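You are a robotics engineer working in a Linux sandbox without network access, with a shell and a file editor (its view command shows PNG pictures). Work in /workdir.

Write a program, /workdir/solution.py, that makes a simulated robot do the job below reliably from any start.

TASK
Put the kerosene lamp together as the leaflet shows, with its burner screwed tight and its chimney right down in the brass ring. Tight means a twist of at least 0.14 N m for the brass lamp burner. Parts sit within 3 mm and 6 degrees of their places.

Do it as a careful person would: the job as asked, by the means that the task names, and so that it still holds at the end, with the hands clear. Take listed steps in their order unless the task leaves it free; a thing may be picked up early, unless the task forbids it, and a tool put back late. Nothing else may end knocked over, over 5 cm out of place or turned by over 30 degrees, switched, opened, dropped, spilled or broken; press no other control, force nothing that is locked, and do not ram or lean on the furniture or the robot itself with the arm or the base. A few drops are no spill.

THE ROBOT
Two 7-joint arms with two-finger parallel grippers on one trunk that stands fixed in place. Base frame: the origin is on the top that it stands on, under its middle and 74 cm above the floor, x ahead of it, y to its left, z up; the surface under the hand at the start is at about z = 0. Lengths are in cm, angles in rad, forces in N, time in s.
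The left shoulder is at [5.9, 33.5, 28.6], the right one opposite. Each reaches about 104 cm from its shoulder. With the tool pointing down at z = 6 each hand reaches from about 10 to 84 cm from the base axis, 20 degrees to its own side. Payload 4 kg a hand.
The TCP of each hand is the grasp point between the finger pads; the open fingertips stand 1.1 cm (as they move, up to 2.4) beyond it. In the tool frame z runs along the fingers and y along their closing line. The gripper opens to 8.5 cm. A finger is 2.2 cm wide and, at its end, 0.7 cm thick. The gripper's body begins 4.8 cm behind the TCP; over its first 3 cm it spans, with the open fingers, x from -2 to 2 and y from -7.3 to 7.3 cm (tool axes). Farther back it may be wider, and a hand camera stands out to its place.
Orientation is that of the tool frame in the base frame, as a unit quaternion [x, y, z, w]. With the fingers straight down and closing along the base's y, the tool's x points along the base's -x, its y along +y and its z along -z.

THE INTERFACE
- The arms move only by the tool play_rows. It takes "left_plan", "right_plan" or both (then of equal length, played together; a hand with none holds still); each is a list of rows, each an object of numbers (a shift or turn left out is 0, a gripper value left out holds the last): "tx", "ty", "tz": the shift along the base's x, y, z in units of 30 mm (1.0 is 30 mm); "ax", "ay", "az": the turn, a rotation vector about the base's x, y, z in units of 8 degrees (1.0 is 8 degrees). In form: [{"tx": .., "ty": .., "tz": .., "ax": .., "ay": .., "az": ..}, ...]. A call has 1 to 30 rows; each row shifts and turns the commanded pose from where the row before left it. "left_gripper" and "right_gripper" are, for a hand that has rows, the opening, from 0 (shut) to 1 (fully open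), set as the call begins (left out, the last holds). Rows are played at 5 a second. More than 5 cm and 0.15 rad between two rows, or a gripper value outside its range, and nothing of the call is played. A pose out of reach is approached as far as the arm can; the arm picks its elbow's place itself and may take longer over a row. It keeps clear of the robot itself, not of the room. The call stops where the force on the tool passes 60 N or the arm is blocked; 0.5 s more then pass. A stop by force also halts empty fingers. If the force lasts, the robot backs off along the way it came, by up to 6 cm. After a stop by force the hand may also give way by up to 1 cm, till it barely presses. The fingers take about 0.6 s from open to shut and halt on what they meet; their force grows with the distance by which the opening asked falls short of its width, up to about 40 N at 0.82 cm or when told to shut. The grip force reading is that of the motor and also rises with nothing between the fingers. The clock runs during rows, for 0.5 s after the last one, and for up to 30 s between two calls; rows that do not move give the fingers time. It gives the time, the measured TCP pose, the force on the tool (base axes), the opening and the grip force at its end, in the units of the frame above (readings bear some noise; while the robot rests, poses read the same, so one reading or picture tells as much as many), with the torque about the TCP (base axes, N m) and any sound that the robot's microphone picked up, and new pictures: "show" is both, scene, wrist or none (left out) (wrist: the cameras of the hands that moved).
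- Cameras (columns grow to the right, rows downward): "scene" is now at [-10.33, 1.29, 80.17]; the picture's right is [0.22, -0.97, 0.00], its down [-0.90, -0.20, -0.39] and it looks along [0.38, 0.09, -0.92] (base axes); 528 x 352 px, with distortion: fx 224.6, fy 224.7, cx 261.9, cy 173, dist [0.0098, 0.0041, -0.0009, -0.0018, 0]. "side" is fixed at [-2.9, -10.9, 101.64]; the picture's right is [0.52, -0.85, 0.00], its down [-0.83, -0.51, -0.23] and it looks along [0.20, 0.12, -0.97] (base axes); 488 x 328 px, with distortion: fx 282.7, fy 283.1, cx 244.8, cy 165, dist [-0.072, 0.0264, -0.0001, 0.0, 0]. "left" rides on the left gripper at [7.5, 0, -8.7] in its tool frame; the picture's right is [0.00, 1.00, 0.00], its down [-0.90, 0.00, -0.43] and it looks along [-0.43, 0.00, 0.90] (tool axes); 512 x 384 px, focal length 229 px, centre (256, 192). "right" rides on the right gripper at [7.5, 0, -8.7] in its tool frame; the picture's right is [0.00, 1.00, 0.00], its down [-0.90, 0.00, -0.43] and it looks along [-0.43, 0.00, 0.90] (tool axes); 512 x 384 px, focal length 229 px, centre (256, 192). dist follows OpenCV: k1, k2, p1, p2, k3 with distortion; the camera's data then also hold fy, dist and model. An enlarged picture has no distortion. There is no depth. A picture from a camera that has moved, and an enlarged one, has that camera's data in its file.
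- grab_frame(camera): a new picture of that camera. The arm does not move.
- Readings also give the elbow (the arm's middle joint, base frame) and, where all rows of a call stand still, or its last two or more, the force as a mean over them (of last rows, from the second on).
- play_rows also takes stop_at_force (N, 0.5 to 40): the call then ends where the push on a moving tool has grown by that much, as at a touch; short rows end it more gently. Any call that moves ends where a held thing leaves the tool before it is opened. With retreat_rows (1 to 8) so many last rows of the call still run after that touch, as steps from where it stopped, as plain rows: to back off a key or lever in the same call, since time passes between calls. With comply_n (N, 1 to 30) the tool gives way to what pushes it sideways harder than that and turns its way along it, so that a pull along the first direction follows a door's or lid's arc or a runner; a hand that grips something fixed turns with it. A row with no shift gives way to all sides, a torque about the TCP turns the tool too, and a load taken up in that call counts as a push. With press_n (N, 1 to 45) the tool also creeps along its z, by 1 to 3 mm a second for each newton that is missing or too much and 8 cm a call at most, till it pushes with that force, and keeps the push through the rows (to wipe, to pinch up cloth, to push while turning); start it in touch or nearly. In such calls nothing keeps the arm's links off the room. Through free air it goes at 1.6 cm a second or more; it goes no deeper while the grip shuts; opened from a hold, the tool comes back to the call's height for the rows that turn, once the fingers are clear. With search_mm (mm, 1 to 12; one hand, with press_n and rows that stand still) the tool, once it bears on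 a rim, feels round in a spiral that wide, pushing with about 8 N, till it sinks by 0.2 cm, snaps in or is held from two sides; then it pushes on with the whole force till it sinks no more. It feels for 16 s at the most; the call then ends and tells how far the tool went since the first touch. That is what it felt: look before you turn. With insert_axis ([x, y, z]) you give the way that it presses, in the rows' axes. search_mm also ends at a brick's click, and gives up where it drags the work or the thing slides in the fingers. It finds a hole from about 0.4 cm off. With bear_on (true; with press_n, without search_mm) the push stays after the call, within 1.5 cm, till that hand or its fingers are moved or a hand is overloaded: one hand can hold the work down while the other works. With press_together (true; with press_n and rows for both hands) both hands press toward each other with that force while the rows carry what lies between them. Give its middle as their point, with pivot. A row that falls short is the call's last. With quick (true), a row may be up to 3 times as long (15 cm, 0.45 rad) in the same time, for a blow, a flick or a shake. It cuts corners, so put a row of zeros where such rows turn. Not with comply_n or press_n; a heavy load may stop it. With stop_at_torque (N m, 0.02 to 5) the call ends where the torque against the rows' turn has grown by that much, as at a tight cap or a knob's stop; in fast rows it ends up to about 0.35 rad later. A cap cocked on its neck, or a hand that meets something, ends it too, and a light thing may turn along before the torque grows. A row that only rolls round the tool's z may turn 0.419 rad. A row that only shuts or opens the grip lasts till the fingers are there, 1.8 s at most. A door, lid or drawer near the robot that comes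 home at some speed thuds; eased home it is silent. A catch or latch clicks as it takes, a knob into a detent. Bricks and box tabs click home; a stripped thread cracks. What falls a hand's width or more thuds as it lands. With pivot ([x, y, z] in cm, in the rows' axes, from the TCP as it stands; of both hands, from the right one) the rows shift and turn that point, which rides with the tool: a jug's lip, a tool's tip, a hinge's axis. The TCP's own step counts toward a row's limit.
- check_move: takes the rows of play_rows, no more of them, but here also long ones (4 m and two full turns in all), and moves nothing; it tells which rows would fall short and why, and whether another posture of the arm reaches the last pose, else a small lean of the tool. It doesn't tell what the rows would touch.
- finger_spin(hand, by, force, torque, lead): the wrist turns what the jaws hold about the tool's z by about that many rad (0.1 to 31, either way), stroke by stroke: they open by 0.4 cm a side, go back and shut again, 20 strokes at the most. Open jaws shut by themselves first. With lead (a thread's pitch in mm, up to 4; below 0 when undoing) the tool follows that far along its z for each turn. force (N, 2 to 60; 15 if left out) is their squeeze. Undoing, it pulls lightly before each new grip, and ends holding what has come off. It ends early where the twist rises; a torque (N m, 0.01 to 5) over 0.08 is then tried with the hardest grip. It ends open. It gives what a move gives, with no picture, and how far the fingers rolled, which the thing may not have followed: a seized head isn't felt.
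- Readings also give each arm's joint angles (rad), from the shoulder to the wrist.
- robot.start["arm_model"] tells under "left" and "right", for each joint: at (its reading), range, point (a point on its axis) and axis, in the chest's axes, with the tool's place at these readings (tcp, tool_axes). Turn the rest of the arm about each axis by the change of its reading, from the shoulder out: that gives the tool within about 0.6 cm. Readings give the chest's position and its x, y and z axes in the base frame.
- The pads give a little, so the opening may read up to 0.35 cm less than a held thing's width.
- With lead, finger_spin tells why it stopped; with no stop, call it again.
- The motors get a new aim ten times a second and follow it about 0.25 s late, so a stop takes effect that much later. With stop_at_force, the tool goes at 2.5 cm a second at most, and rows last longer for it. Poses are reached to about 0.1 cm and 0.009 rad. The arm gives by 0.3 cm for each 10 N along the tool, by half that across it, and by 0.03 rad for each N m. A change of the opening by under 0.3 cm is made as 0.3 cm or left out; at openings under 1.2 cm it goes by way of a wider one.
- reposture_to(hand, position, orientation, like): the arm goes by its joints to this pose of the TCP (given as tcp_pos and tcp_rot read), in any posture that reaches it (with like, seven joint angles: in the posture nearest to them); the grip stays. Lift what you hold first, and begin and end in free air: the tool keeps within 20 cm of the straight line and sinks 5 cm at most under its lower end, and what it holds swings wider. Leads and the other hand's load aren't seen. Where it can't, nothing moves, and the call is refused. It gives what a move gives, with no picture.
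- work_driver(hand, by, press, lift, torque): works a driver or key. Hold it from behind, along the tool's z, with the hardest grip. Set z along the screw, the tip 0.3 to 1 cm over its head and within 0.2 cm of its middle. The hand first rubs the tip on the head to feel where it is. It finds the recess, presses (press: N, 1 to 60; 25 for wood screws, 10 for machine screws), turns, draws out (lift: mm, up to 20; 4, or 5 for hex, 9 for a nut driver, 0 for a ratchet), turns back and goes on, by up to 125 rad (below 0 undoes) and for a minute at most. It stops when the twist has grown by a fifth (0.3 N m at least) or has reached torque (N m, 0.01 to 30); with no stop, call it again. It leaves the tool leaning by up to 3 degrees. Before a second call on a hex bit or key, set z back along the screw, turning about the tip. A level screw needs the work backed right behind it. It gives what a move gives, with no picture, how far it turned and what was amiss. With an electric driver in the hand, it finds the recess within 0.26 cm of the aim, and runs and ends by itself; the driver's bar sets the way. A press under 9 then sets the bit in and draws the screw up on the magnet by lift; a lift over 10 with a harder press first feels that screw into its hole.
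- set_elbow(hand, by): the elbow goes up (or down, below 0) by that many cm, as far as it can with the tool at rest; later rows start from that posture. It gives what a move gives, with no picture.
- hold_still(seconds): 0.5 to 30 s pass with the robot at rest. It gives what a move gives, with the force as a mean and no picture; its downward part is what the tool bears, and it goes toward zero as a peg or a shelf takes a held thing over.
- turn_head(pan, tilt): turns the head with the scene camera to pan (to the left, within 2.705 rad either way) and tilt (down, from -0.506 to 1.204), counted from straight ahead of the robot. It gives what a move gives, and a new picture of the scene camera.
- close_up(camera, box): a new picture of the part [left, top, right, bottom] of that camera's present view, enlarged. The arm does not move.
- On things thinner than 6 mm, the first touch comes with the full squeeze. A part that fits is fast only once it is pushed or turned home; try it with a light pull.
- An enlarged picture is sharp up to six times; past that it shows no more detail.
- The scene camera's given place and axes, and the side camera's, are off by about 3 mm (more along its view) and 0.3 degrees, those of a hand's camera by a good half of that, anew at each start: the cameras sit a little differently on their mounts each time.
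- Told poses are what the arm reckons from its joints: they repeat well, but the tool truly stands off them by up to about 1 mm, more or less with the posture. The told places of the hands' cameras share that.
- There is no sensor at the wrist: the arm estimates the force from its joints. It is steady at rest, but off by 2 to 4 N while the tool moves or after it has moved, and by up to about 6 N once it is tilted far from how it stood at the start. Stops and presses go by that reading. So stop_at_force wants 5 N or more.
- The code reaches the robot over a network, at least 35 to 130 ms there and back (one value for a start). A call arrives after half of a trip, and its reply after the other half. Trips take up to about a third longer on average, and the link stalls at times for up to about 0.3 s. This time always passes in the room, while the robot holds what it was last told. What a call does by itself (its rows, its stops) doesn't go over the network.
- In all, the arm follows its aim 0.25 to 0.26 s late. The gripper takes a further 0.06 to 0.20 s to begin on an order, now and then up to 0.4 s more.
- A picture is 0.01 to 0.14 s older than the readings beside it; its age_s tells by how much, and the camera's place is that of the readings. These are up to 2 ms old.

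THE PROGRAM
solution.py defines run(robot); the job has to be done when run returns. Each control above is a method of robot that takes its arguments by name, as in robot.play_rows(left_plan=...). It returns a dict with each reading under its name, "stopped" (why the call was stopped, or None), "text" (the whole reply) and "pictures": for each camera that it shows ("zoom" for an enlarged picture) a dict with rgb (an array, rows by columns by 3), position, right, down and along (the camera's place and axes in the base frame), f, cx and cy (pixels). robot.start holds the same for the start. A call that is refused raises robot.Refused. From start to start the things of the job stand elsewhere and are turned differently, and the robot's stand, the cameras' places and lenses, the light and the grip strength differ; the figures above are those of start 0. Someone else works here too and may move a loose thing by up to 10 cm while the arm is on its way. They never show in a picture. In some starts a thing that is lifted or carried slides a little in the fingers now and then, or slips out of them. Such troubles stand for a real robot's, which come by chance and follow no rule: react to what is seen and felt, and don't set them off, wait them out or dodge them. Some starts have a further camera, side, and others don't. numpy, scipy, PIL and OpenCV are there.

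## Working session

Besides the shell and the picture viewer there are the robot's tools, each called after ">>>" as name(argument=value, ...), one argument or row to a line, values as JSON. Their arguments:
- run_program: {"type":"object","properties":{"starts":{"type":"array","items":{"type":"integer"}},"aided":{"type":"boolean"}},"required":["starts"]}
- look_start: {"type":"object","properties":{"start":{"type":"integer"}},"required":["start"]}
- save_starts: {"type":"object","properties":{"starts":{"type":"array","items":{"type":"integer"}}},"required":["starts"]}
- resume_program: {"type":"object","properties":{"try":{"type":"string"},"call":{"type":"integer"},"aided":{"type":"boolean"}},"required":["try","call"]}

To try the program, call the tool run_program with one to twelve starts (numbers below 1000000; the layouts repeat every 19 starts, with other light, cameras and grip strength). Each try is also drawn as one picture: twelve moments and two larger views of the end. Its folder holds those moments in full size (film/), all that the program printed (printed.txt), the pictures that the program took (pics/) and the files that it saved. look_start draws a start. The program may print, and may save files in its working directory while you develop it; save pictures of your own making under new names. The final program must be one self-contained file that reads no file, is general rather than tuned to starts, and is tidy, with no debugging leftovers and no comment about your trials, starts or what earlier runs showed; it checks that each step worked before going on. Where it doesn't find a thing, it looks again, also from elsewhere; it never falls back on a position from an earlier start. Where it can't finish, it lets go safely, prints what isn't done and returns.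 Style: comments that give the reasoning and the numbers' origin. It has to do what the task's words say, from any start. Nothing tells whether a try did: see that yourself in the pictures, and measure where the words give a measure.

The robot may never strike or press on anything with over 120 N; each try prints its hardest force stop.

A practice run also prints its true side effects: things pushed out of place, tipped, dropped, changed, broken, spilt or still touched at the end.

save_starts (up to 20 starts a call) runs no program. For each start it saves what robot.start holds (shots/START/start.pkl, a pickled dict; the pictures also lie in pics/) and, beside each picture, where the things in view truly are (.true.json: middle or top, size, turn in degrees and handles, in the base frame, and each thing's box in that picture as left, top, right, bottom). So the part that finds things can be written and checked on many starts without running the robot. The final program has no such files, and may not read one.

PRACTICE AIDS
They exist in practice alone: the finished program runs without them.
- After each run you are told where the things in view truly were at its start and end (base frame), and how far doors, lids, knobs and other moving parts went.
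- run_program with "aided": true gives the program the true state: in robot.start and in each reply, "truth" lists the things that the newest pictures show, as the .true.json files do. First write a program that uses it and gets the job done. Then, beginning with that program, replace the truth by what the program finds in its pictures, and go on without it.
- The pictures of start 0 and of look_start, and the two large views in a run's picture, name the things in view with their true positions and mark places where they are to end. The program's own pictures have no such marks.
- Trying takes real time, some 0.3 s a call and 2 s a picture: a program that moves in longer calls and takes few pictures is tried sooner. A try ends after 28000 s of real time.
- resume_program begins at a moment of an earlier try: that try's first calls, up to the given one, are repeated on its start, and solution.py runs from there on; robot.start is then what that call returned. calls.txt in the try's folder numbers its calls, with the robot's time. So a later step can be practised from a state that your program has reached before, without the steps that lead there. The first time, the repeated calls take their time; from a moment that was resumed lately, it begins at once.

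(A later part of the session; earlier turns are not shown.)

>>> run_program(
  starts=[0,1,2,4,6,7,8,9,12,14,16,18],
  aided=true,
)

```text
start 0: the program ran to its end; ended at 282 s after 145 calls; force stops 0; side effects: none; picture: runs/014_start0/film.png
truly, at the start (base frame, cm): green lamp base middle [21.5, 14.2, 4.1], turned -50.0 degrees; lamp wick middle [21.9, 30.0, 4.4], turned -98.0 degrees; brass chimney ring middle [18.8, -3.0, 1.0], turned -40.0 degrees; steel flame dome middle [0.7, 24.2, 1.6], turned -175.0 degrees; glass lamp chimney middle [16.2, -22.7, 7.0], turned 48.0 degrees; brass lamp burner middle [22.7, 36.0, 4.4], turned -98.0 degrees; leaflet middle [48.2, 8.0, 13.3], turned -86.0 degrees; wooden parts holder middle [22.3, 33.0, 1.5], turned -98.0 degrees
truly, at the end (base frame, cm): green lamp base middle [21.6, 14.6, 4.1], turned -58.0 degrees; lamp wick middle [22.6, 13.2, 9.6], turned -99.0 degrees; brass chimney ring middle [22.5, 13.1, 10.4], turned -100.0 degrees; steel flame dome middle [22.5, 13.1, 11.3], turned -145.0 degrees; glass lamp chimney middle [22.5, 13.1, 16.7], turned 48.0 degrees; brass lamp burner middle [22.5, 13.1, 9.6], turned -106.0 degrees; leaflet middle [48.2, 8.0, 13.3], turned -86.0 degrees; wooden parts holder middle [22.3, 33.0, 1.5], turned -98.0 degrees
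burner set down -0.02
  seated burner right [ 0.01  0.   -0.  ] 0 lean 0.09
    None 3.7 z 11.21 gap 3.77 Fz 15.1 Tz 0.05 base -50.0 rel 101.0 [22.5, 12.9, 10.0]
      turned 3.70 twist 0.02
    None 3.7 z 10.28 gap 3.71 Fz 15.3 Tz 0.1 base -50.0 rel 248.0 [22.5, 12.9, 9.9]
      turned 7.39 twist 0.01
    None 3.7 z 10.21 gap 3.67 Fz 15.1 Tz -0.01 base -50.0 rel 33.0 [22.5, 12.9, 9.8]
      turned 11.09 twist 0.03
    None 3.7 z 10.1 gap 3.64 Fz 12.5 Tz 0.04 base -50.0 rel 181.0 [22.5, 12.9, 9.7]
      turned 14.80 twist 0.05
    None 3.4 z 9.99 gap 3.77 Fz 15.0 Tz 0.03 base -50.0 rel 347.0 [22.5, 12.9, 9.6]
      turned 18.20 twist 0.03
    None 0.5 z 10.0 gap 3.77 Fz 13.8 Tz 0.09 base -50.0 rel 324.0 [22.5, 12.8, 9.6]
      turned 18.64 twist 0.13
    None 0.5 z 9.93 gap 3.67 Fz 16.0 Tz 0.43 base -58.0 rel 311.0 [22.5, 13.1, 9.6]
      turned 19.09 twist 0.41
    end 19.1 z 9.93 gap 4.96 Fz 0.4 Tz 0.02 base -58.0 rel 312.0 [22.5, 13.1, 9.6]
wick set down 0.09
  seated wick right [0.1  0.04 0.  ] 0 lean 0.01
ring set down -0.05
  seated ring left [ 0.1  -0.06  0.05] 0 lean 0.00
dome set down 0.45
  seated dome right [-0.   -0.06  0.  ] 0 lean 0.18
chimney set down 0.04
  seated chimney left [-0.   -0.06  0.  ] 0 lean 0.09

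start 1: the program ran to its end; ended at 265 s after 144 calls; force stops 0; side effects: none; picture: runs/014_start1/film.png
truly, at the start (base frame, cm): green lamp base middle [21.0, 1.5, 4.1], turned 149.0 degrees; lamp wick middle [18.0, 21.5, 4.4], turned -96.0 degrees; brass chimney ring middle [30.5, -23.7, 1.0], turned 39.0 degrees; steel flame dome middle [25.0, -10.0, 1.6], turned 116.0 degrees; glass lamp chimney middle [23.3, -43.9, 7.0], turned 11.0 degrees; brass lamp burner middle [18.6, 27.5, 4.4], turned -96.0 degrees; leaflet middle [44.6, 6.5, 13.3], turned -94.0 degrees
truly, at the end (base frame, cm): green lamp base middle [21.1, 1.6, 4.1], turned 145.0 degrees; lamp wick middle [19.7, 2.7, 9.6], turned -96.0 degrees; brass chimney ring middle [19.7, 2.6, 10.4], turned 39.0 degrees; steel flame dome middle [19.8, 2.6, 11.3], turned 113.0 degrees; glass lamp chimney middle [19.8, 2.6, 16.7], turned 11.0 degrees; brass lamp burner middle [19.7, 2.6, 9.6], turned -94.0 degrees; leaflet middle [44.6, 6.5, 13.3], turned -94.0 degrees
burner set down -0.04
  seated burner right [-0.04 -0.08 -0.  ] 0 lean 0.09
    None 3.7 z 10.87 gap 3.69 Fz 15.4 Tz 0.2 base 150.0 rel 264.0 [19.5, 2.4, 10.0]
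      turned 3.70 twist 0.04
    None 3.7 z 10.22 gap 3.64 Fz 13.4 Tz 0.03 base 148.0 rel 56.0 [19.7, 2.6, 9.9]
      turned 7.41 twist 0.03
    None 3.7 z 10.16 gap 3.64 Fz 16.3 Tz 0.07 base 148.0 rel 206.0 [19.8, 2.5, 9.8]
      turned 11.11 twist 0.02
    None 3.7 z 10.03 gap 3.64 Fz 13.3 Tz 0.03 base 148.0 rel 356.0 [19.8, 2.6, 9.7]
      turned 14.82 twist 0.02
    None 3.4 z 9.45 gap 3.64 Fz 15.9 Tz 0.25 base 145.0 rel 179.0 [19.7, 2.6, 9.6]
      turned 18.19 twist 0.11
    None 0.5 z 9.96 gap 3.69 Fz 14.1 Tz 0.09 base 145.0 rel 151.0 [19.7, 2.6, 9.6]
      turned 18.64 twist 0.04
    None 0.5 z 10.07 gap 3.69 Fz 13.8 Tz 0.32 base 145.0 rel 121.0 [19.7, 2.6, 9.6]
      turned 19.08 twist 0.21
    end 19.1 z 10.07 gap 4.97 Fz -2.1 Tz 0.11 base 145.0 rel 121.0 [19.7, 2.6, 9.6]
wick set down 0.04
  seated wick right [-0.01  0.12  0.  ] 0 lean 0.00
ring set down 0.04
  seated ring left [-0.01  0.02  0.05] 0 lean 0.00
  SLID dome [ 0.13  0.12 -0.12] 0
dome set down 0.4
  seated dome left [-0.01  0.02  0.  ] 0 lean 0.00
chimney set down 0.06
  seated chimney right [0.09 0.02 0.  ] 0 lean 0.00

start 2: the program ran to its end; ended at 281 s after 173 calls; force stops 0; side effects: none; picture: runs/014_start2/film.png
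truly, at the start (base frame, cm): green lamp base middle [17.3, 14.7, 4.1], turned 147.0 degrees; lamp wick middle [29.3, 35.0, 4.4], turned -70.0 degrees; brass chimney ring middle [19.2, 0.5, 1.0], turned 30.0 degrees; steel flame dome middle [36.2, 51.3, 1.6], turned -122.0 degrees; glass lamp chimney middle [25.8, -23.3, 7.0], turned -174.0 degrees; brass lamp burner middle [27.3, 40.6, 4.4], turned -70.0 degrees; leaflet middle [45.2, 14.4, 13.3], turned -91.0 degrees; wooden parts holder middle [28.3, 37.8, 1.5], turned -70.0 degrees
truly, at the end (base frame, cm): green lamp base middle [16.8, 14.8, 4.1], turned 144.0 degrees; lamp wick middle [15.4, 15.8, 9.6], turned -117.0 degrees; brass chimney ring middle [15.4, 15.8, 10.4], turned 34.0 degrees; steel flame dome middle [41.9, 52.7, 1.6], turned -32.0 degrees; glass lamp chimney middle [25.8, -23.3, 7.0], turned -174.0 degrees; brass lamp burner middle [15.4, 15.8, 9.6], turned 170.0 degrees; wooden parts holder middle [28.3, 37.8, 1.5], turned -71.0 degrees; leaflet middle [45.2, 14.4, 13.3], turned -91.0 degrees
easured one'] [36.3, 51.37, 14.67] goal [[36.33 51.45 19.24]] [-0.56  0.38 -0.01  1.97  0.01  0.87  0.01] [ 0.95  0.68 -0.73  1.5   0.47  1.14 -1.24] apart 6.183875650457148 clear 9.194961298068119
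dome: the left hand stopped on its way: stopped in row 5 (left hand): the held thing left the tool; the commanded pose is now the measured one
  resurvey [('base', [16.8, 14.8, 4.1], 0), ('burner', [15.4, 15.8, 9.6], 0), ('wick', [15.4, 15.8, 9.6], 0), ('ring', [15.4, 15.8, 10.4], 0), ('dome', [41.9, 52.7, 1.6], 180), ('chimney', [25.8, -23.3, 7.0], 0)]
dome: MOVED [41.9 52.7  0. ] [41.9 52.7  0. ] tcp [42.07 52.63 17.84] [('dome', [41.9, 52.7, 1.6], 180)]
  resurvey [('base', [16.8, 14.8, 4.1], 0), ('burner', [15.4, 15.8, 9.6], 0), ('wick', [15.4, 15.8, 9.6], 0), ('ring', [15.4, 15.8, 10.4], 0), ('dome', [41.9, 52.7, 1.6], 180), ('chimney', [25.8, -23.3, 7.0], 0)]
dome: MOVED [41.9 52.7  0. ] [41.9 52.7  0. ] tcp [41.98 52.56 17.81] [('dome', [41.9, 52.7, 1.6], 180)]
  resurvey [('base', [16.8, 14.8, 4.1], 0), ('burner', [15.4, 15.8, 9.6], 0), ('wick', [15.4, 15.8, 9.6], 0), ('ring', [15.4, 15.8, 10.4], 0), ('dome', [41.9, 52.7, 1.6], 180), ('chimney', [25.8, -23.3, 7.0], 0)]
dome: MOVED [41.9 52.7  0. ] [41.9 52.7  0. ] tcp [41.95 52.49 17.9 ] [('dome', [41.9, 52.7, 1.6], 180)]
  resurvey [('base', [16.8, 14.8, 4.1], 0), ('burner', [15.4, 15.8, 9.6], 0), ('wick', [15.4, 15.8, 9.6], 0), ('ring', [15.4, 15.8, 10.4], 0), ('dome', [41.9, 52.7, 1.6], 180), ('chimney', [25.8, -23.3, 7.0], 0)]
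dome: MOVED [41.9 52.7  0. ] [41.9 52.7  0. ] tcp [41.93 52.54 17.87] [('dome', [41.9, 52.7, 1.6], 180)]
  resurvey [('base', [16.8, 14.8, 4.1], 0), ('burner', [15.4, 15.8, 9.6], 0), ('wick', [15.4, 15.8, 9.6], 0), ('ring', [15.4, 15.8, 10.4], 0), ('dome', [41.9, 52.7, 1.6], 180), ('chimney', [25.8, -23.3, 7.0], 0)]
dome: MOVED [41.9 52.7  0. ] [41.9 52.7  0. ] tcp [41.96 52.83 17.81] [('dome', [41.9, 52.7, 1.6], 180)]
  resurvey [('base', [16.8, 14.8, 4.1], 0), ('burner', [15.4, 15.8, 9.6], 0), ('wick', [15.4, 15.8, 9.6], 0), ('ring', [15.4, 15.8, 10.4], 0), ('dome', [41.9, 52.7, 1.6], 180), ('chimney', [25.8, -23.3, 7.0], 0)]
dome: MOVED [41.9 52.7  0. ] [41.9 52.7  0. ] tcp [41.64 52.85 17.74] [('dome', [41.9, 52.7, 1.6], 180)]
  resurvey [('base', [16.8, 14.8, 4.1], 0), ('burner', [15.4, 15.8, 9.6], 0), ('wick', [15.4, 15.8, 9.6], 0), ('ring', [15.4, 15.8, 10.4], 0), ('dome', [41.9, 52.7, 1.6], 180), ('chimney', [25.8, -23.3, 7.0], 0)]
Not done: the dome is not on the lamp

start 4: the program ran to its end; ended at 257 s after 140 calls; force stops 0; side effects: none; picture: runs/014_start4/film.png
truly, at the start (base frame, cm): green lamp base middle [22.1, 9.8, 4.1], turned 38.0 degrees; lamp wick middle [21.5, 28.6, 4.4], turned -119.0 degrees; brass chimney ring middle [19.7, -11.8, 1.0], turned 111.0 degrees; steel flame dome middle [38.1, 28.4, 1.6], turned 124.0 degrees; glass lamp chimney middle [28.9, -25.4, 7.0], turned -49.0 degrees; brass lamp burner middle [24.4, 33.8, 4.4], turned -119.0 degrees; leaflet middle [53.6, 16.4, 13.3], turned -88.0 degrees; wooden parts holder middle [23.0, 31.2, 1.5], turned -119.0 degrees
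truly, at the end (base frame, cm): green lamp base middle [22.4, 10.0, 4.1], turned 31.0 degrees; lamp wick middle [23.9, 10.9, 9.6], turned -119.0 degrees; brass chimney ring middle [23.8, 10.9, 10.4], turned 96.0 degrees; steel flame dome middle [23.8, 10.9, 11.3], turned 127.0 degrees; glass lamp chimney middle [23.8, 10.9, 16.7], turned -48.0 degrees; brass lamp burner middle [23.9, 10.9, 9.6], turned -113.0 degrees; leaflet middle [53.6, 16.4, 13.3], turned -88.0 degrees; wooden parts holder middle [23.0, 31.2, 1.5], turned -119.0 degrees
burner set down -0.08
  seated burner right [-0.04 -0.05 -0.  ] 0 lean 0.09
    None 3.7 z 10.95 gap 3.67 Fz 16.5 Tz -0.06 base 38.0 rel 358.0 [23.6, 11.0, 10.0]
      turned 3.70 twist 0.00
    None 3.7 z 10.19 gap 3.63 Fz 13.5 Tz -0.27 base 38.0 rel 148.0 [23.6, 11.0, 9.9]
      turned 7.39 twist 0.02
    None 3.7 z 10.06 gap 3.63 Fz 14.2 Tz 0.02 base 36.0 rel 300.0 [23.7, 11.2, 9.8]
      turned 11.09 twist 0.01
    None 3.7 z 9.94 gap 3.63 Fz 13.7 Tz 0.08 base 33.0 rel 93.0 [23.8, 10.9, 9.7]
      turned 14.78 twist 0.03
    None 3.4 z 9.38 gap 3.63 Fz 14.0 Tz 0.1 base 31.0 rel 275.0 [23.8, 10.7, 9.6]
      turned 18.20 twist 0.11
    None 0.5 z 9.98 gap 3.67 Fz 15.9 Tz -0.02 base 31.0 rel 247.0 [23.8, 10.8, 9.6]
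      turned 18.65 twist 0.02
    None 0.5 z 9.7 gap 3.63 Fz 15.1 Tz 0.21 base 31.0 rel 216.0 [23.9, 10.9, 9.6]
      turned 19.09 twist 0.24
    end 19.1 z 9.69 gap 4.96 Fz 0.8 Tz -0.03 base 31.0 rel 216.0 [23.9, 10.9, 9.6]
wick set down -0.01
  seated wick right [0.04 0.02 0.  ] 0 lean 0.00
ring set down 0.07
  seated ring left [ 0.04 -0.08  0.05] 0 lean 0.01
  SLID dome [-0.06 -0.11 -0.07] 2
dome set down 0.41
  seated dome left [ 0.04 -0.08  0.  ] 0 lean 0.01
chimney set down 0.04
  seated chimney right [-0.06  0.02  0.  ] 0 lean 0.00

start 6: the program ran to its end; ended at 274 s after 141 calls; force stops 0; side effects: none; picture: runs/014_start6/film.png
truly, at the start (base frame, cm): green lamp base middle [13.4, 12.4, 4.1], turned -111.0 degrees; lamp wick middle [26.5, 31.9, 4.4], turned -101.0 degrees; brass chimney ring middle [26.5, -10.4, 1.0], turned -73.0 degrees; steel flame dome middle [26.3, 21.9, 1.6], turned -173.0 degrees; glass lamp chimney middle [22.3, -28.1, 7.0], turned -144.0 degrees; brass lamp burner middle [27.7, 37.7, 4.4], turned -101.0 degrees; leaflet middle [47.3, 12.1, 13.3], turned -91.0 degrees
truly, at the end (base frame, cm): green lamp base middle [13.7, 12.2, 4.1], turned -114.0 degrees; lamp wick middle [13.0, 10.7, 9.6], turned -101.0 degrees; brass chimney ring middle [13.0, 10.7, 10.4], turned -74.0 degrees; steel flame dome middle [13.0, 10.6, 11.3], turned -173.0 degrees; glass lamp chimney middle [13.0, 10.7, 16.7], turned -144.0 degrees; brass lamp burner middle [13.0, 10.6, 9.6], turned 174.0 degrees; leaflet middle [47.3, 12.1, 13.3], turned -91.0 degrees; wooden parts holder middle [27.1, 34.8, 1.5], turned -101.0 degrees
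burner set down -0.06
  seated burner left [ 0.01 -0.01 -0.  ] 0 lean 0.18
    None 3.7 z 11.05 gap 3.68 Fz 13.4 Tz 0.14 base -111.0 rel 75.0 [12.8, 10.7, 10.0]
      turned 3.70 twist 0.02
    None 3.7 z 10.37 gap 3.68 Fz 15.1 Tz 0.12 base -111.0 rel 223.0 [12.8, 10.7, 9.9]
      turned 7.40 twist 0.03
    None 3.7 z 10.2 gap 3.68 Fz 13.5 Tz 0.0 base -111.0 rel 13.0 [12.8, 10.7, 9.8]
      turned 11.10 twist -0.04
    None 3.7 z 10.02 gap 3.63 Fz 13.0 Tz 0.05 base -113.0 rel 166.0 [12.9, 10.9, 9.7]
      turned 14.79 twist 0.00
    None 3.4 z 9.72 gap 3.63 Fz 13.5 Tz 0.08 base -114.0 rel 347.0 [13.0, 10.6, 9.6]
      turned 18.20 twist 0.05
    None 0.5 z 9.96 gap 3.68 Fz 14.9 Tz 0.08 base -113.0 rel 318.0 [13.0, 10.5, 9.6]
      turned 18.66 twist 0.02
    None 0.5 z 9.92 gap 3.63 Fz 15.6 Tz 0.34 base -114.0 rel 288.0 [13.0, 10.6, 9.6]
      turned 19.10 twist 0.22
    end 19.1 z 9.91 gap 4.97 Fz 0.0 Tz 0.12 base -114.0 rel 288.0 [13.0, 10.6, 9.6]
wick set down 0.04
  seated wick right [-0.01  0.05  0.  ] 0 lean 0.10
ring set down 0.03
  seated ring right [-0.01  0.05  0.05] 0 lean 0.09
dome set down 0.36
  seated dome right [-0.01 -0.05  0.  ] 0 lean 0.01
chimney set down 0.04
  seated chimney left [-0.01  0.05  0.  ] 0 lean 0.00

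start 7: the program ran to its end; ended at 267 s after 143 calls; force stops 0; side effects: none; picture: runs/014_start7/film.png
truly, at the start (base frame, cm): green lamp base middle [27.9, 24.8, 4.1], turned 50.0 degrees; lamp wick middle [36.1, 40.2, 4.4], turned -97.0 degrees; brass chimney ring middle [7.2, -14.2, 1.0], turned 77.0 degrees; steel flame dome middle [18.6, 12.1, 1.6], turned 126.0 degrees; glass lamp chimney middle [28.7, -23.9, 7.0], turned 118.0 degrees; brass lamp burner middle [36.8, 46.1, 4.4], turned -97.0 degrees; leaflet middle [51.4, 10.2, 13.3], turned -102.0 degrees; wooden parts holder middle [36.5, 43.2, 1.5], turned -97.0 degrees
truly, at the end (base frame, cm): green lamp base middle [27.8, 24.8, 4.1], turned 49.0 degrees; lamp wick middle [28.9, 26.1, 9.6], turned -96.0 degrees; brass chimney ring middle [28.9, 26.1, 10.4], turned 4.0 degrees; steel flame dome middle [28.9, 26.1, 11.3], turned 122.0 degrees; glass lamp chimney middle [29.0, 26.1, 16.7], turned 118.0 degrees; brass lamp burner middle [28.9, 26.0, 9.6], turned -93.0 degrees; leaflet middle [51.4, 10.2, 13.3], turned -102.0 degrees; wooden parts holder middle [36.5, 43.2, 1.5], turned -97.0 degrees
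burner set down -0.04
  seated burner left [ 0.03 -0.02 -0.  ] 0 lean 0.00
    None 3.7 z 11.19 gap 3.76 Fz 15.4 Tz 0.06 base 51.0 rel 7.0 [29.1, 26.1, 10.0]
      turned 3.70 twist 0.06
    None 3.7 z 9.96 gap 3.76 Fz 14.2 Tz 0.01 base 51.0 rel 156.0 [29.1, 26.1, 9.9]
      turned 7.40 twist 0.02
    None 3.7 z 9.83 gap 3.76 Fz 13.2 Tz 0.01 base 50.0 rel 307.0 [29.1, 26.3, 9.8]
      turned 11.10 twist 0.03
    None 3.7 z 9.73 gap 3.76 Fz 15.8 Tz 0.13 base 50.0 rel 98.0 [29.0, 26.3, 9.7]
      turned 14.80 twist 0.03
    None 3.4 z 9.67 gap 3.7 Fz 14.3 Tz 0.08 base 50.0 rel 258.0 [28.9, 26.2, 9.6]
      turned 18.20 twist 0.05
    None 0.5 z 9.78 gap 3.73 Fz 14.0 Tz 0.14 base 50.0 rel 232.0 [28.9, 26.2, 9.6]
      turned 18.64 twist 0.16
    None 0.5 z 9.44 gap 3.76 Fz 14.8 Tz 0.42 base 49.0 rel 218.0 [28.9, 26.1, 9.6]
      turned 19.09 twist 0.30
    end 19.1 z 9.42 gap 5.05 Fz -0.6 Tz 0.12 base 49.0 rel 218.0 [28.9, 26.0, 9.6]
wick set down 0.03
  seated wick left [-0.02  0.02  0.  ] 0 lean 0.01
  SLID ring [0.18 0.07 1.54] 0
ring set down 0.07
  seated ring left [-0.02  0.02  0.05] 0 lean 0.00
dome set down 0.53
  seated dome right [-0.02  0.02  0.  ] 0 lean 0.01
chimney set down -0.01
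  seated chimney right [0.08 0.02 0.  ] 0 lean 0.01

start 8: the program ran to its end; ended at 321 s after 173 calls; force stops 0; side effects: none; picture: runs/014_start8/film.png
truly, at the start (base frame, cm): green lamp base middle [15.8, -11.8, 4.1], turned 137.0 degrees; lamp wick middle [9.8, 10.1, 4.4], turned -102.0 degrees; brass chimney ring middle [34.0, -26.1, 1.0], turned 148.0 degrees; steel flame dome middle [35.9, 2.1, 1.6], turned 156.0 degrees; glass lamp chimney middle [34.0, -43.9, 7.0], turned 31.0 degrees; brass lamp burner middle [11.0, 16.0, 4.4], turned -102.0 degrees; leaflet middle [53.2, -14.6, 13.3], turned -95.0 degrees
truly, at the end (base frame, cm): green lamp base middle [16.2, -12.1, 4.1], turned 132.0 degrees; lamp wick middle [15.1, -10.8, 9.6], turned -102.0 degrees; brass chimney ring middle [15.1, -10.8, 10.4], turned 147.0 degrees; steel flame dome middle [15.1, -10.9, 11.3], turned 151.0 degrees; glass lamp chimney middle [15.1, -10.8, 16.7], turned 31.0 degrees; brass lamp burner middle [15.1, -10.9, 9.6], turned 166.0 degrees; leaflet middle [53.2, -14.6, 13.3], turned -95.0 degrees
burner set down -0.02
  seated burner right [-0.06  0.04 -0.  ] 0 lean 0.00
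    None 3.7 z 11.19 gap 3.67 Fz 14.6 Tz -0.03 base 136.0 rel 178.0 [14.6, -10.6, 10.0]
      turned 3.70 twist 0.00
    None 3.7 z 10.37 gap 3.64 Fz 14.7 Tz 0.0 base 132.0 rel 331.0 [14.7, -10.9, 9.9]
      turned 7.40 twist 0.02
    None 3.7 z 10.12 gap 3.64 Fz 14.7 Tz -0.04 base 123.0 rel 160.0 [14.0, -11.0, 9.8]
      turned 11.10 twist 0.08
    None 3.7 z 9.99 gap 3.74 Fz 13.9 Tz -0.16 base 126.0 rel 17.0 [14.0, -10.4, 9.8]
      turned 14.81 twist 0.02
    None 3.4 z 10.03 gap 3.74 Fz 15.9 Tz -0.01 base 136.0 rel 288.0 [14.9, -10.6, 9.7]
      turned 18.21 twist 0.09
    None 0.5 z 9.98 gap 3.67 Fz 17.5 Tz -0.18 base 136.0 rel 264.0 [14.9, -10.6, 9.7]
      turned 18.66 twist -0.07
    None 0.5 z 9.95 gap 3.64 Fz 15.7 Tz -0.08 base 136.0 rel 238.0 [14.9, -10.5, 9.7]
      turned 19.10 twist 0.02
    None 0.5 z 9.94 gap 3.67 Fz 14.6 Tz -0.02 base 136.0 rel 210.0 [15.0, -10.7, 9.7]
      turned 19.55 twist 0.03
    None 0.5 z 10.02 gap 3.74 Fz 16.0 Tz -0.03 base 136.0 rel 184.0 [15.0, -10.7, 9.6]
      turned 20.00 twist 0.10
    None 0.5 z 9.98 gap 3.74 Fz 16.3 Tz -0.12 base 136.0 rel 158.0 [15.0, -10.7, 9.6]
      turned 20.45 twist 0.04
    None 0.5 z 10.0 gap 3.74 Fz 16.6 Tz -0.07 base 136.0 rel 132.0 [15.0, -10.7, 9.6]
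      turned 20.90 twist 0.07
    None 0.5 z 9.96 gap 3.74 Fz 15.6 Tz 0.01 base 136.0 rel 107.0 [15.0, -10.7, 9.6]
      turned 21.35 twist 0.05
    None 0.5 z 9.92 gap 3.71 Fz 15.9 Tz 0.06 base 136.0 rel 82.0 [15.0, -10.7, 9.6]
      turned 21.79 twist 0.05
    None 0.5 z 10.05 gap 3.64 Fz 16.0 Tz -0.2 base 136.0 rel 56.0 [15.0, -10.7, 9.6]
      turned 22.25 twist 0.09
    None 0.5 z 9.98 gap 3.67 Fz 16.5 Tz 0.2 base 132.0 rel 34.0 [15.1, -10.9, 9.6]
      turned 22.70 twist 0.27
    end 22.7 z 9.97 gap 4.97 Fz 1.4 Tz -0.07 base 132.0 rel 34.0 [15.1, -10.9, 9.6]
wick set down 0.06
  seated wick right [0.04 0.04 0.  ] 0 lean 0.01
ring set down 0.04
  seated ring left [0.04 0.04 0.05] 0 lean 0.01
  SLID dome [-0.05  0.03  0.02] 2
dome set down 0.37
  seated dome left [ 0.04 -0.06  0.  ] 0 lean 0.01
chimney set down 0.0
  seated chimney right [0.04 0.04 0.  ] 0 lean 0.01

start 9: the program ran to its end; ended at 341 s after 175 calls; force stops 0; side effects: none; picture: runs/014_start9/film.png
truly, at the start (base frame, cm): green lamp base middle [21.5, -12.0, 4.1], turned -62.0 degrees; lamp wick middle [28.8, 25.5, 4.4], turned -70.0 degrees; brass chimney ring middle [21.7, -27.3, 1.0], turned -38.0 degrees; steel flame dome middle [24.7, 5.9, 1.6], turned -154.0 degrees; glass lamp chimney middle [22.4, -44.6, 7.0], turned 148.0 degrees; brass lamp burner middle [26.8, 31.1, 4.4], turned -70.0 degrees; leaflet middle [44.5, -13.4, 13.3], turned -92.0 degrees
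truly, at the end (base frame, cm): green lamp base middle [22.7, -11.8, 4.1], turned -72.0 degrees; lamp wick middle [23.2, -13.5, 9.6], turned -71.0 degrees; brass chimney ring middle [23.2, -13.4, 10.4], turned -38.0 degrees; steel flame dome middle [23.2, -13.5, 11.3], turned -154.0 degrees; glass lamp chimney middle [23.2, -13.5, 16.7], turned 148.0 degrees; brass lamp burner middle [23.2, -13.4, 9.6], turned -36.0 degrees; leaflet middle [44.5, -13.4, 13.3], turned -92.0 degrees; wooden parts holder middle [27.9, 28.3, 1.5], turned -70.0 degrees
burner set down -0.08
  seated burner right [ 0.  0. -0.] 0 lean 0.00
    None 3.7 z 11.25 gap 3.68 Fz 12.1 Tz -0.15 base -62.0 rel 169.0 [22.4, -13.5, 10.0]
      turned 3.70 twist 0.01
    None 3.7 z 10.38 gap 3.68 Fz 14.7 Tz -0.08 base -66.0 rel 323.0 [22.5, -13.8, 9.9]
      turned 7.40 twist 0.02
    None 3.7 z 10.09 gap 3.64 Fz 12.2 Tz -0.1 base -75.0 rel 184.0 [21.7, -13.9, 9.9]
      turned 11.09 twist 0.02
    None 3.7 z 9.94 gap 3.68 Fz 16.2 Tz -0.25 base -70.0 rel 27.0 [22.0, -13.4, 9.8]
      turned 14.80 twist 0.05
    None 3.4 z 9.72 gap 3.68 Fz 16.3 Tz -0.17 base -67.0 rel 267.0 [23.0, -13.2, 9.7]
      turned 18.20 twist 0.11
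    None 0.5 z 9.97 gap 3.68 Fz 15.0 Tz -0.22 base -68.0 rel 240.0 [23.2, -13.5, 9.7]
      turned 18.65 twist 0.06
    None 0.5 z 10.11 gap 3.72 Fz 13.5 Tz -0.19 base -68.0 rel 212.0 [23.2, -13.4, 9.7]
      turned 19.10 twist 0.02
    None 0.5 z 10.09 gap 3.76 Fz 13.6 Tz -0.03 base -70.0 rel 188.0 [23.3, -13.7, 9.7]
      turned 19.54 twist 0.09
    None 0.5 z 10.06 gap 3.8 Fz 16.6 Tz 0.0 base -70.0 rel 163.0 [23.2, -13.5, 9.6]
      turned 19.99 twist 0.10
    None 0.5 z 9.93 gap 3.76 Fz 15.8 Tz 0.0 base -71.0 rel 139.0 [23.2, -13.6, 9.6]
      turned 20.43 twist 0.07
    None 0.5 z 10.04 gap 3.68 Fz 11.2 Tz 0.09 base -71.0 rel 115.0 [23.2, -13.5, 9.6]
      turned 20.88 twist 0.11
    None 0.5 z 10.0 gap 3.64 Fz 19.0 Tz -0.08 base -71.0 rel 90.0 [23.2, -13.5, 9.6]
      turned 21.32 twist 0.04
    None 0.5 z 9.67 gap 3.68 Fz 17.6 Tz -0.04 base -71.0 rel 63.0 [23.2, -13.6, 9.6]
      turned 21.76 twist 0.09
    None 0.5 z 9.87 gap 3.72 Fz 16.5 Tz 0.12 base -72.0 rel 36.0 [23.2, -13.5, 9.6]
      turned 22.21 twist 0.22
    end 22.2 z 9.86 gap 5.0 Fz -0.1 Tz -0.1 base -72.0 rel 36.0 [23.2, -13.4, 9.6]
  LAMP MOVED [ 22.4 -13.5   0. ] [ 23.23 -13.42   0.  ]
wick set down 0.01
  seated wick right [-0.03 -0.08  0.  ] 0 lean 0.00
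ring set down 0.0
  seated ring left [-0.03  0.02  0.05] 0 lean 0.00
dome set down 0.39
  seated dome left [-0.03 -0.08  0.  ] 0 lean 0.00
chimney set down 0.03
  seated chimney right [-0.03 -0.08  0.  ] 0 lean 0.00

start 12: the program ran to its end; ended at 249 s after 141 calls; force stops 0; side effects: none; picture: runs/014_start12/film.png
truly, at the start (base frame, cm): green lamp base middle [16.6, 8.7, 4.1], turned 22.0 degrees; lamp wick middle [18.9, 35.2, 4.4], turned -125.0 degrees; brass chimney ring middle [20.4, -5.7, 1.0], turned 39.0 degrees; steel flame dome middle [30.8, 38.9, 1.6], turned -116.0 degrees; glass lamp chimney middle [15.4, -19.0, 7.0], turned 21.0 degrees; brass lamp burner middle [22.3, 40.2, 4.4], turned -125.0 degrees; leaflet middle [50.5, 9.3, 13.3], turned -82.0 degrees
truly, at the end (base frame, cm): green lamp base middle [16.0, 9.7, 4.1], turned -1.0 degrees; lamp wick middle [17.7, 9.6, 9.6], turned -125.0 degrees; brass chimney ring middle [17.7, 9.6, 10.4], turned 115.0 degrees; steel flame dome middle [17.8, 9.6, 11.3], turned -117.0 degrees; glass lamp chimney middle [17.7, 9.6, 16.7], turned 21.0 degrees; brass lamp burner middle [17.7, 9.7, 9.6], turned -163.0 degrees; leaflet middle [50.5, 9.3, 13.3], turned -82.0 degrees
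burner set down -0.04
  seated burner left [ 0.02  0.06 -0.  ] 0 lean 0.30
    None 3.7 z 11.03 gap 3.67 Fz 13.6 Tz -0.03 base 22.0 rel 350.0 [18.1, 9.2, 10.0]
      turned 3.70 twist 0.05
    None 3.7 z 10.22 gap 3.65 Fz 14.3 Tz 0.04 base 23.0 rel 138.0 [18.1, 9.2, 9.9]
      turned 7.41 twist 0.03
    None 3.7 z 10.16 gap 3.65 Fz 14.6 Tz -0.13 base 23.0 rel 288.0 [18.1, 9.2, 9.8]
      turned 11.11 twist 0.03
    None 3.7 z 10.0 gap 3.65 Fz 14.5 Tz -0.03 base 23.0 rel 78.0 [18.1, 9.2, 9.7]
      turned 14.81 twist 0.01
    None 3.4 z 9.48 gap 3.65 Fz 12.9 Tz -0.03 base 15.0 rel 266.0 [17.7, 9.3, 9.6]
      turned 18.20 twist 0.10
    None 0.5 z 9.97 gap 3.67 Fz 15.5 Tz -0.06 base 15.0 rel 238.0 [17.7, 9.3, 9.6]
      turned 18.65 twist 0.04
    None 0.5 z 9.89 gap 3.65 Fz 14.1 Tz 0.27 base 14.0 rel 208.0 [17.7, 9.5, 9.6]
      turned 19.09 twist 0.19
    None 0.5 z 9.46 gap 3.73 Fz 19.0 Tz 0.32 base -1.0 rel 198.0 [17.7, 9.7, 9.6]
      turned 19.53 twist 0.43
    end 19.5 z 9.46 gap 5.0 Fz 0.9 Tz -0.11 base -1.0 rel 198.0 [17.7, 9.7, 9.6]
wick set down 0.05
  seated wick left [ 0.   -0.07  0.  ] 0 lean 0.45
ring set down 0.03
  seated ring left [ 0.   -0.07  0.05] 0 lean 0.01
dome set down 0.46
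  seated dome left [ 0.1  -0.07  0.  ] 0 lean 0.09
chimney set down -0.02
  seated chimney left [ 0.   -0.07  0.  ] 0 lean 0.01

start 14: the program ran to its end; ended at 310 s after 173 calls; force stops 0; side effects: none; picture: runs/014_start14/film.png
truly, at the start (base frame, cm): green lamp base middle [19.8, 21.6, 4.1], turned 80.0 degrees; lamp wick middle [27.8, 40.7, 4.4], turned -105.0 degrees; brass chimney ring middle [23.4, -5.9, 1.0], turned 179.0 degrees; steel flame dome middle [29.9, 7.6, 1.6], turned -67.0 degrees; glass lamp chimney middle [12.9, -19.1, 7.0], turned 117.0 degrees; brass lamp burner middle [29.4, 46.5, 4.4], turned -105.0 degrees; leaflet middle [50.6, -1.4, 13.3], turned -76.0 degrees; wooden parts holder middle [28.6, 43.6, 1.5], turned -105.0 degrees
truly, at the end (base frame, cm): green lamp base middle [19.1, 22.2, 4.1], turned 57.0 degrees; lamp wick middle [20.0, 23.6, 9.6], turned -135.0 degrees; brass chimney ring middle [20.1, 23.7, 10.4], turned -150.0 degrees; steel flame dome middle [20.1, 23.6, 11.3], turned -36.0 degrees; glass lamp chimney middle [20.1, 23.6, 16.7], turned 117.0 degrees; brass lamp burner middle [20.0, 23.6, 9.6], turned 147.0 degrees; wooden parts holder middle [28.7, 43.6, 1.5], turned -105.0 degrees
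burner set down -0.03
  seated burner left [-0.1   0.03 -0.  ] 0 lean 0.18
    None 2.3 z 10.95 gap 3.67 Fz 15.6 Tz -0.01 base 80.0 rel 322.0 [20.1, 23.2, 10.1]
      turned 2.29 twist 0.02
    None 2.3 z 9.72 gap 3.64 Fz 14.4 Tz 0.06 base 80.0 rel 201.0 [20.2, 23.2, 10.0]
      turned 4.60 twist 0.05
    None 2.3 z 9.59 gap 3.64 Fz 12.2 Tz 0.14 base 80.0 rel 81.0 [20.1, 23.2, 10.0]
      turned 6.90 twist 0.04
    None 2.3 z 9.7 gap 3.64 Fz 14.5 Tz 0.06 base 80.0 rel 321.0 [20.1, 23.2, 9.9]
      turned 9.20 twist 0.03
    None 2.3 z 9.52 gap 3.64 Fz 16.4 Tz -0.01 base 80.0 rel 201.0 [20.1, 23.2, 9.8]
      turned 11.50 twist 0.04
    None 2.3 z 9.46 gap 3.64 Fz 17.0 Tz 0.12 base 69.0 rel 92.0 [19.7, 23.5, 9.8]
      turned 13.79 twist 0.12
    None 2.3 z 9.46 gap 3.64 Fz 14.5 Tz 0.09 base 62.0 rel 9.0 [20.6, 23.3, 9.7]
      turned 16.09 twist 0.13
    None 2.1 z 9.5 gap 3.74 Fz 13.5 Tz 0.03 base 63.0 rel 257.0 [20.0, 23.4, 9.7]
      turned 18.19 twist 0.02
    None 0.5 z 9.54 gap 3.74 Fz 15.0 Tz 0.01 base 64.0 rel 237.0 [19.8, 22.7, 9.6]
      turned 18.64 twist 0.06
    None 0.5 z 9.93 gap 3.64 Fz 15.6 Tz 0.12 base 65.0 rel 216.0 [19.9, 23.4, 9.6]
      turned 19.09 twist 0.06
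    None 0.5 z 9.68 gap 3.67 Fz 14.5 Tz 0.03 base 65.0 rel 188.0 [19.9, 23.4, 9.6]
      turned 19.54 twist 0.02
    None 0.5 z 9.48 gap 3.64 Fz 14.9 Tz 0.13 base 65.0 rel 157.0 [19.9, 23.3, 9.6]
      turned 19.99 twist 0.06
    None 0.5 z 9.68 gap 3.64 Fz 14.7 Tz 0.09 base 65.0 rel 127.0 [19.9, 23.3, 9.6]
      turned 20.45 twist 0.06
    None 0.5 z 9.55 gap 3.64 Fz 13.8 Tz 0.21 base 65.0 rel 98.0 [19.9, 23.4, 9.6]
      turned 20.89 twist 0.18
    None 0.5 z 9.41 gap 3.74 Fz 19.1 Tz 0.46 base 57.0 rel 90.0 [20.0, 23.6, 9.6]
      turned 21.33 twist 0.42
    end 21.3 z 9.4 gap 4.97 Fz -0.6 Tz 0.04 base 57.0 rel 90.0 [20.0, 23.6, 9.6]
wick set down 0.04
  seated wick left [ 0.07 -0.03  0.  ] 0 lean 0.18
ring set down 0.07
  seated ring right [0.07 0.07 0.05] 0 lean 0.00
dome set down 0.5
  seated dome right [-0.03 -0.03  0.  ] 0 lean 0.00
chimney set down -0.01
  seated chimney left [ 0.07 -0.03  0.  ] 0 lean 0.09

start 16: the program ran to its end; ended at 276 s after 150 calls; force stops 0; side effects: none; picture: runs/014_start16/film.png
truly, at the start (base frame, cm): green lamp base middle [18.3, 7.9, 4.1], turned 141.0 degrees; lamp wick middle [18.6, 27.3, 4.4], turned -79.0 degrees; brass chimney ring middle [24.5, -24.8, 1.0], turned 107.0 degrees; steel flame dome middle [28.7, -16.3, 1.6], turned 75.0 degrees; glass lamp chimney middle [20.5, -39.8, 7.0], turned 59.0 degrees; brass lamp burner middle [17.5, 33.2, 4.4], turned -79.0 degrees; leaflet middle [52.5, -6.7, 13.3], turned -95.0 degrees
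truly, at the end (base frame, cm): green lamp base middle [17.5, 8.1, 4.1], turned 127.0 degrees; lamp wick middle [16.5, 9.5, 9.6], turned -80.0 degrees; brass chimney ring middle [16.5, 9.4, 10.4], turned 108.0 degrees; steel flame dome middle [16.5, 9.4, 11.3], turned 136.0 degrees; glass lamp chimney middle [16.5, 9.4, 16.7], turned 59.0 degrees; brass lamp burner middle [16.5, 9.4, 9.6], turned -124.0 degrees; leaflet middle [52.5, -6.7, 13.3], turned -95.0 degrees
burner set down -0.02
  seated burner left [ 0.02 -0.07 -0.  ] 0 lean 0.55
    None 3.7 z 11.01 gap 3.68 Fz 15.2 Tz 0.05 base 142.0 rel 260.0 [17.0, 9.0, 10.0]
      turned 3.70 twist 0.03
    None 3.7 z 10.37 gap 3.65 Fz 15.1 Tz -0.06 base 142.0 rel 49.0 [17.0, 9.0, 9.9]
      turned 7.40 twist 0.01
    None 3.7 z 10.22 gap 3.65 Fz 12.8 Tz 0.01 base 141.0 rel 200.0 [17.0, 9.0, 9.8]
      turned 11.10 twist 0.03
    None 3.7 z 10.12 gap 3.65 Fz 15.0 Tz -0.08 base 142.0 rel 349.0 [16.9, 9.0, 9.7]
      turned 14.80 twist 0.03
    None 3.4 z 9.45 gap 3.65 Fz 14.1 Tz 0.04 base 138.0 rel 174.0 [16.8, 9.1, 9.6]
      turned 18.20 twist 0.12
    None 0.5 z 9.95 gap 3.68 Fz 15.0 Tz 0.06 base 138.0 rel 144.0 [16.7, 9.1, 9.6]
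      turned 18.65 twist 0.06
    None 0.5 z 10.05 gap 3.68 Fz 9.1 Tz 0.24 base 137.0 rel 117.0 [16.7, 9.2, 9.6]
      turned 19.09 twist 0.19
    None 0.5 z 9.46 gap 3.68 Fz 18.8 Tz 0.14 base 134.0 rel 116.0 [16.6, 9.3, 9.6]
      turned 19.54 twist 0.19
    None 0.5 z 9.43 gap 3.76 Fz 19.5 Tz 0.2 base 127.0 rel 109.0 [16.5, 9.5, 9.6]
      turned 19.98 twist 0.29
    end 20.0 z 9.42 gap 4.96 Fz 0.2 Tz -0.09 base 127.0 rel 109.0 [16.5, 9.4, 9.6]
  LAMP MOVED [16.98  8.97  0.  ] [16.48  9.46  0.  ]
wick set down 0.05
  seated wick right [0.02 0.04 0.  ] 0 lean 0.09
ring set down -0.01
  seated ring left [ 0.02 -0.06  0.05] 0 lean 0.00
dome set down 0.39
  seated dome left [ 0.02 -0.06  0.  ] 0 lean 0.01
chimney set down 0.0
  seated chimney right [ 0.02 -0.06  0.  ] 0 lean 0.18

start 18: the program ran to its end; ended at 255 s after 139 calls; force stops 0; side effects: none; picture: runs/014_start18/film.png
truly, at the start (base frame, cm): green lamp base middle [25.5, 14.0, 4.1], turned -99.0 degrees; lamp wick middle [12.7, 15.5, 4.4], turned -93.0 degrees; brass chimney ring middle [21.9, 1.2, 1.0], turned -2.0 degrees; steel flame dome middle [30.8, -10.2, 1.6], turned -153.0 degrees; glass lamp chimney middle [30.4, -27.3, 7.0], turned 155.0 degrees; brass lamp burner middle [13.0, 21.5, 4.4], turned -93.0 degrees; leaflet middle [51.4, -3.4, 13.3], turned -98.0 degrees
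truly, at the end (base frame, cm): green lamp base middle [26.1, 13.9, 4.1], turned -111.0 degrees; lamp wick middle [25.5, 12.3, 9.6], turned -92.0 degrees; brass chimney ring middle [25.5, 12.3, 10.4], turned -2.0 degrees; steel flame dome middle [25.5, 12.3, 11.3], turned -152.0 degrees; glass lamp chimney middle [25.5, 12.3, 16.7], turned 150.0 degrees; brass lamp burner middle [25.5, 12.3, 9.6], turned -112.0 degrees
burner set down -0.11
  seated burner right [-0.    0.07 -0.  ] 0 lean 0.10
    None 3.7 z 11.01 gap 3.68 Fz 14.9 Tz -0.08 base -100.0 rel 136.0 [25.2, 12.6, 10.0]
      turned 3.70 twist 0.03
    None 3.7 z 10.35 gap 3.68 Fz 15.3 Tz -0.04 base -100.0 rel 285.0 [25.2, 12.6, 9.9]
      turned 7.40 twist 0.01
    None 3.7 z 10.12 gap 3.68 Fz 13.4 Tz 0.01 base -100.0 rel 74.0 [25.2, 12.5, 9.8]
      turned 11.09 twist -0.01
    None 3.7 z 10.01 gap 3.68 Fz 13.3 Tz 0.16 base -100.0 rel 225.0 [25.2, 12.5, 9.7]
      turned 14.79 twist 0.10
    None 3.4 z 9.43 gap 3.76 Fz 13.5 Tz 0.13 base -111.0 rel 43.0 [25.6, 12.5, 9.6]
      turned 18.19 twist 0.10
    None 0.5 z 9.51 gap 3.68 Fz 12.5 Tz 0.04 base -111.0 rel 25.0 [25.5, 12.4, 9.6]
      turned 18.65 twist 0.04
    None 0.5 z 9.99 gap 3.68 Fz 14.0 Tz 0.1 base -111.0 rel 359.0 [25.5, 12.3, 9.6]
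      turned 19.09 twist 0.21
    end 19.1 z 9.98 gap 5.0 Fz 0.2 Tz -0.11 base -111.0 rel 359.0 [25.5, 12.3, 9.6]
wick set down 0.05
  seated wick right [ 0.01 -0.01  0.  ] 0 lean 0.01
ring set down 0.04
  seated ring left [ 0.01 -0.01  0.05] 0 lean 0.09
dome set down 0.4
  seated dome right [ 0.01 -0.01  0.  ] 0 lean 0.00
chimney set down -0.02
  seated chimney right [ 0.01 -0.01  0.  ] 0 lean 0.00
```

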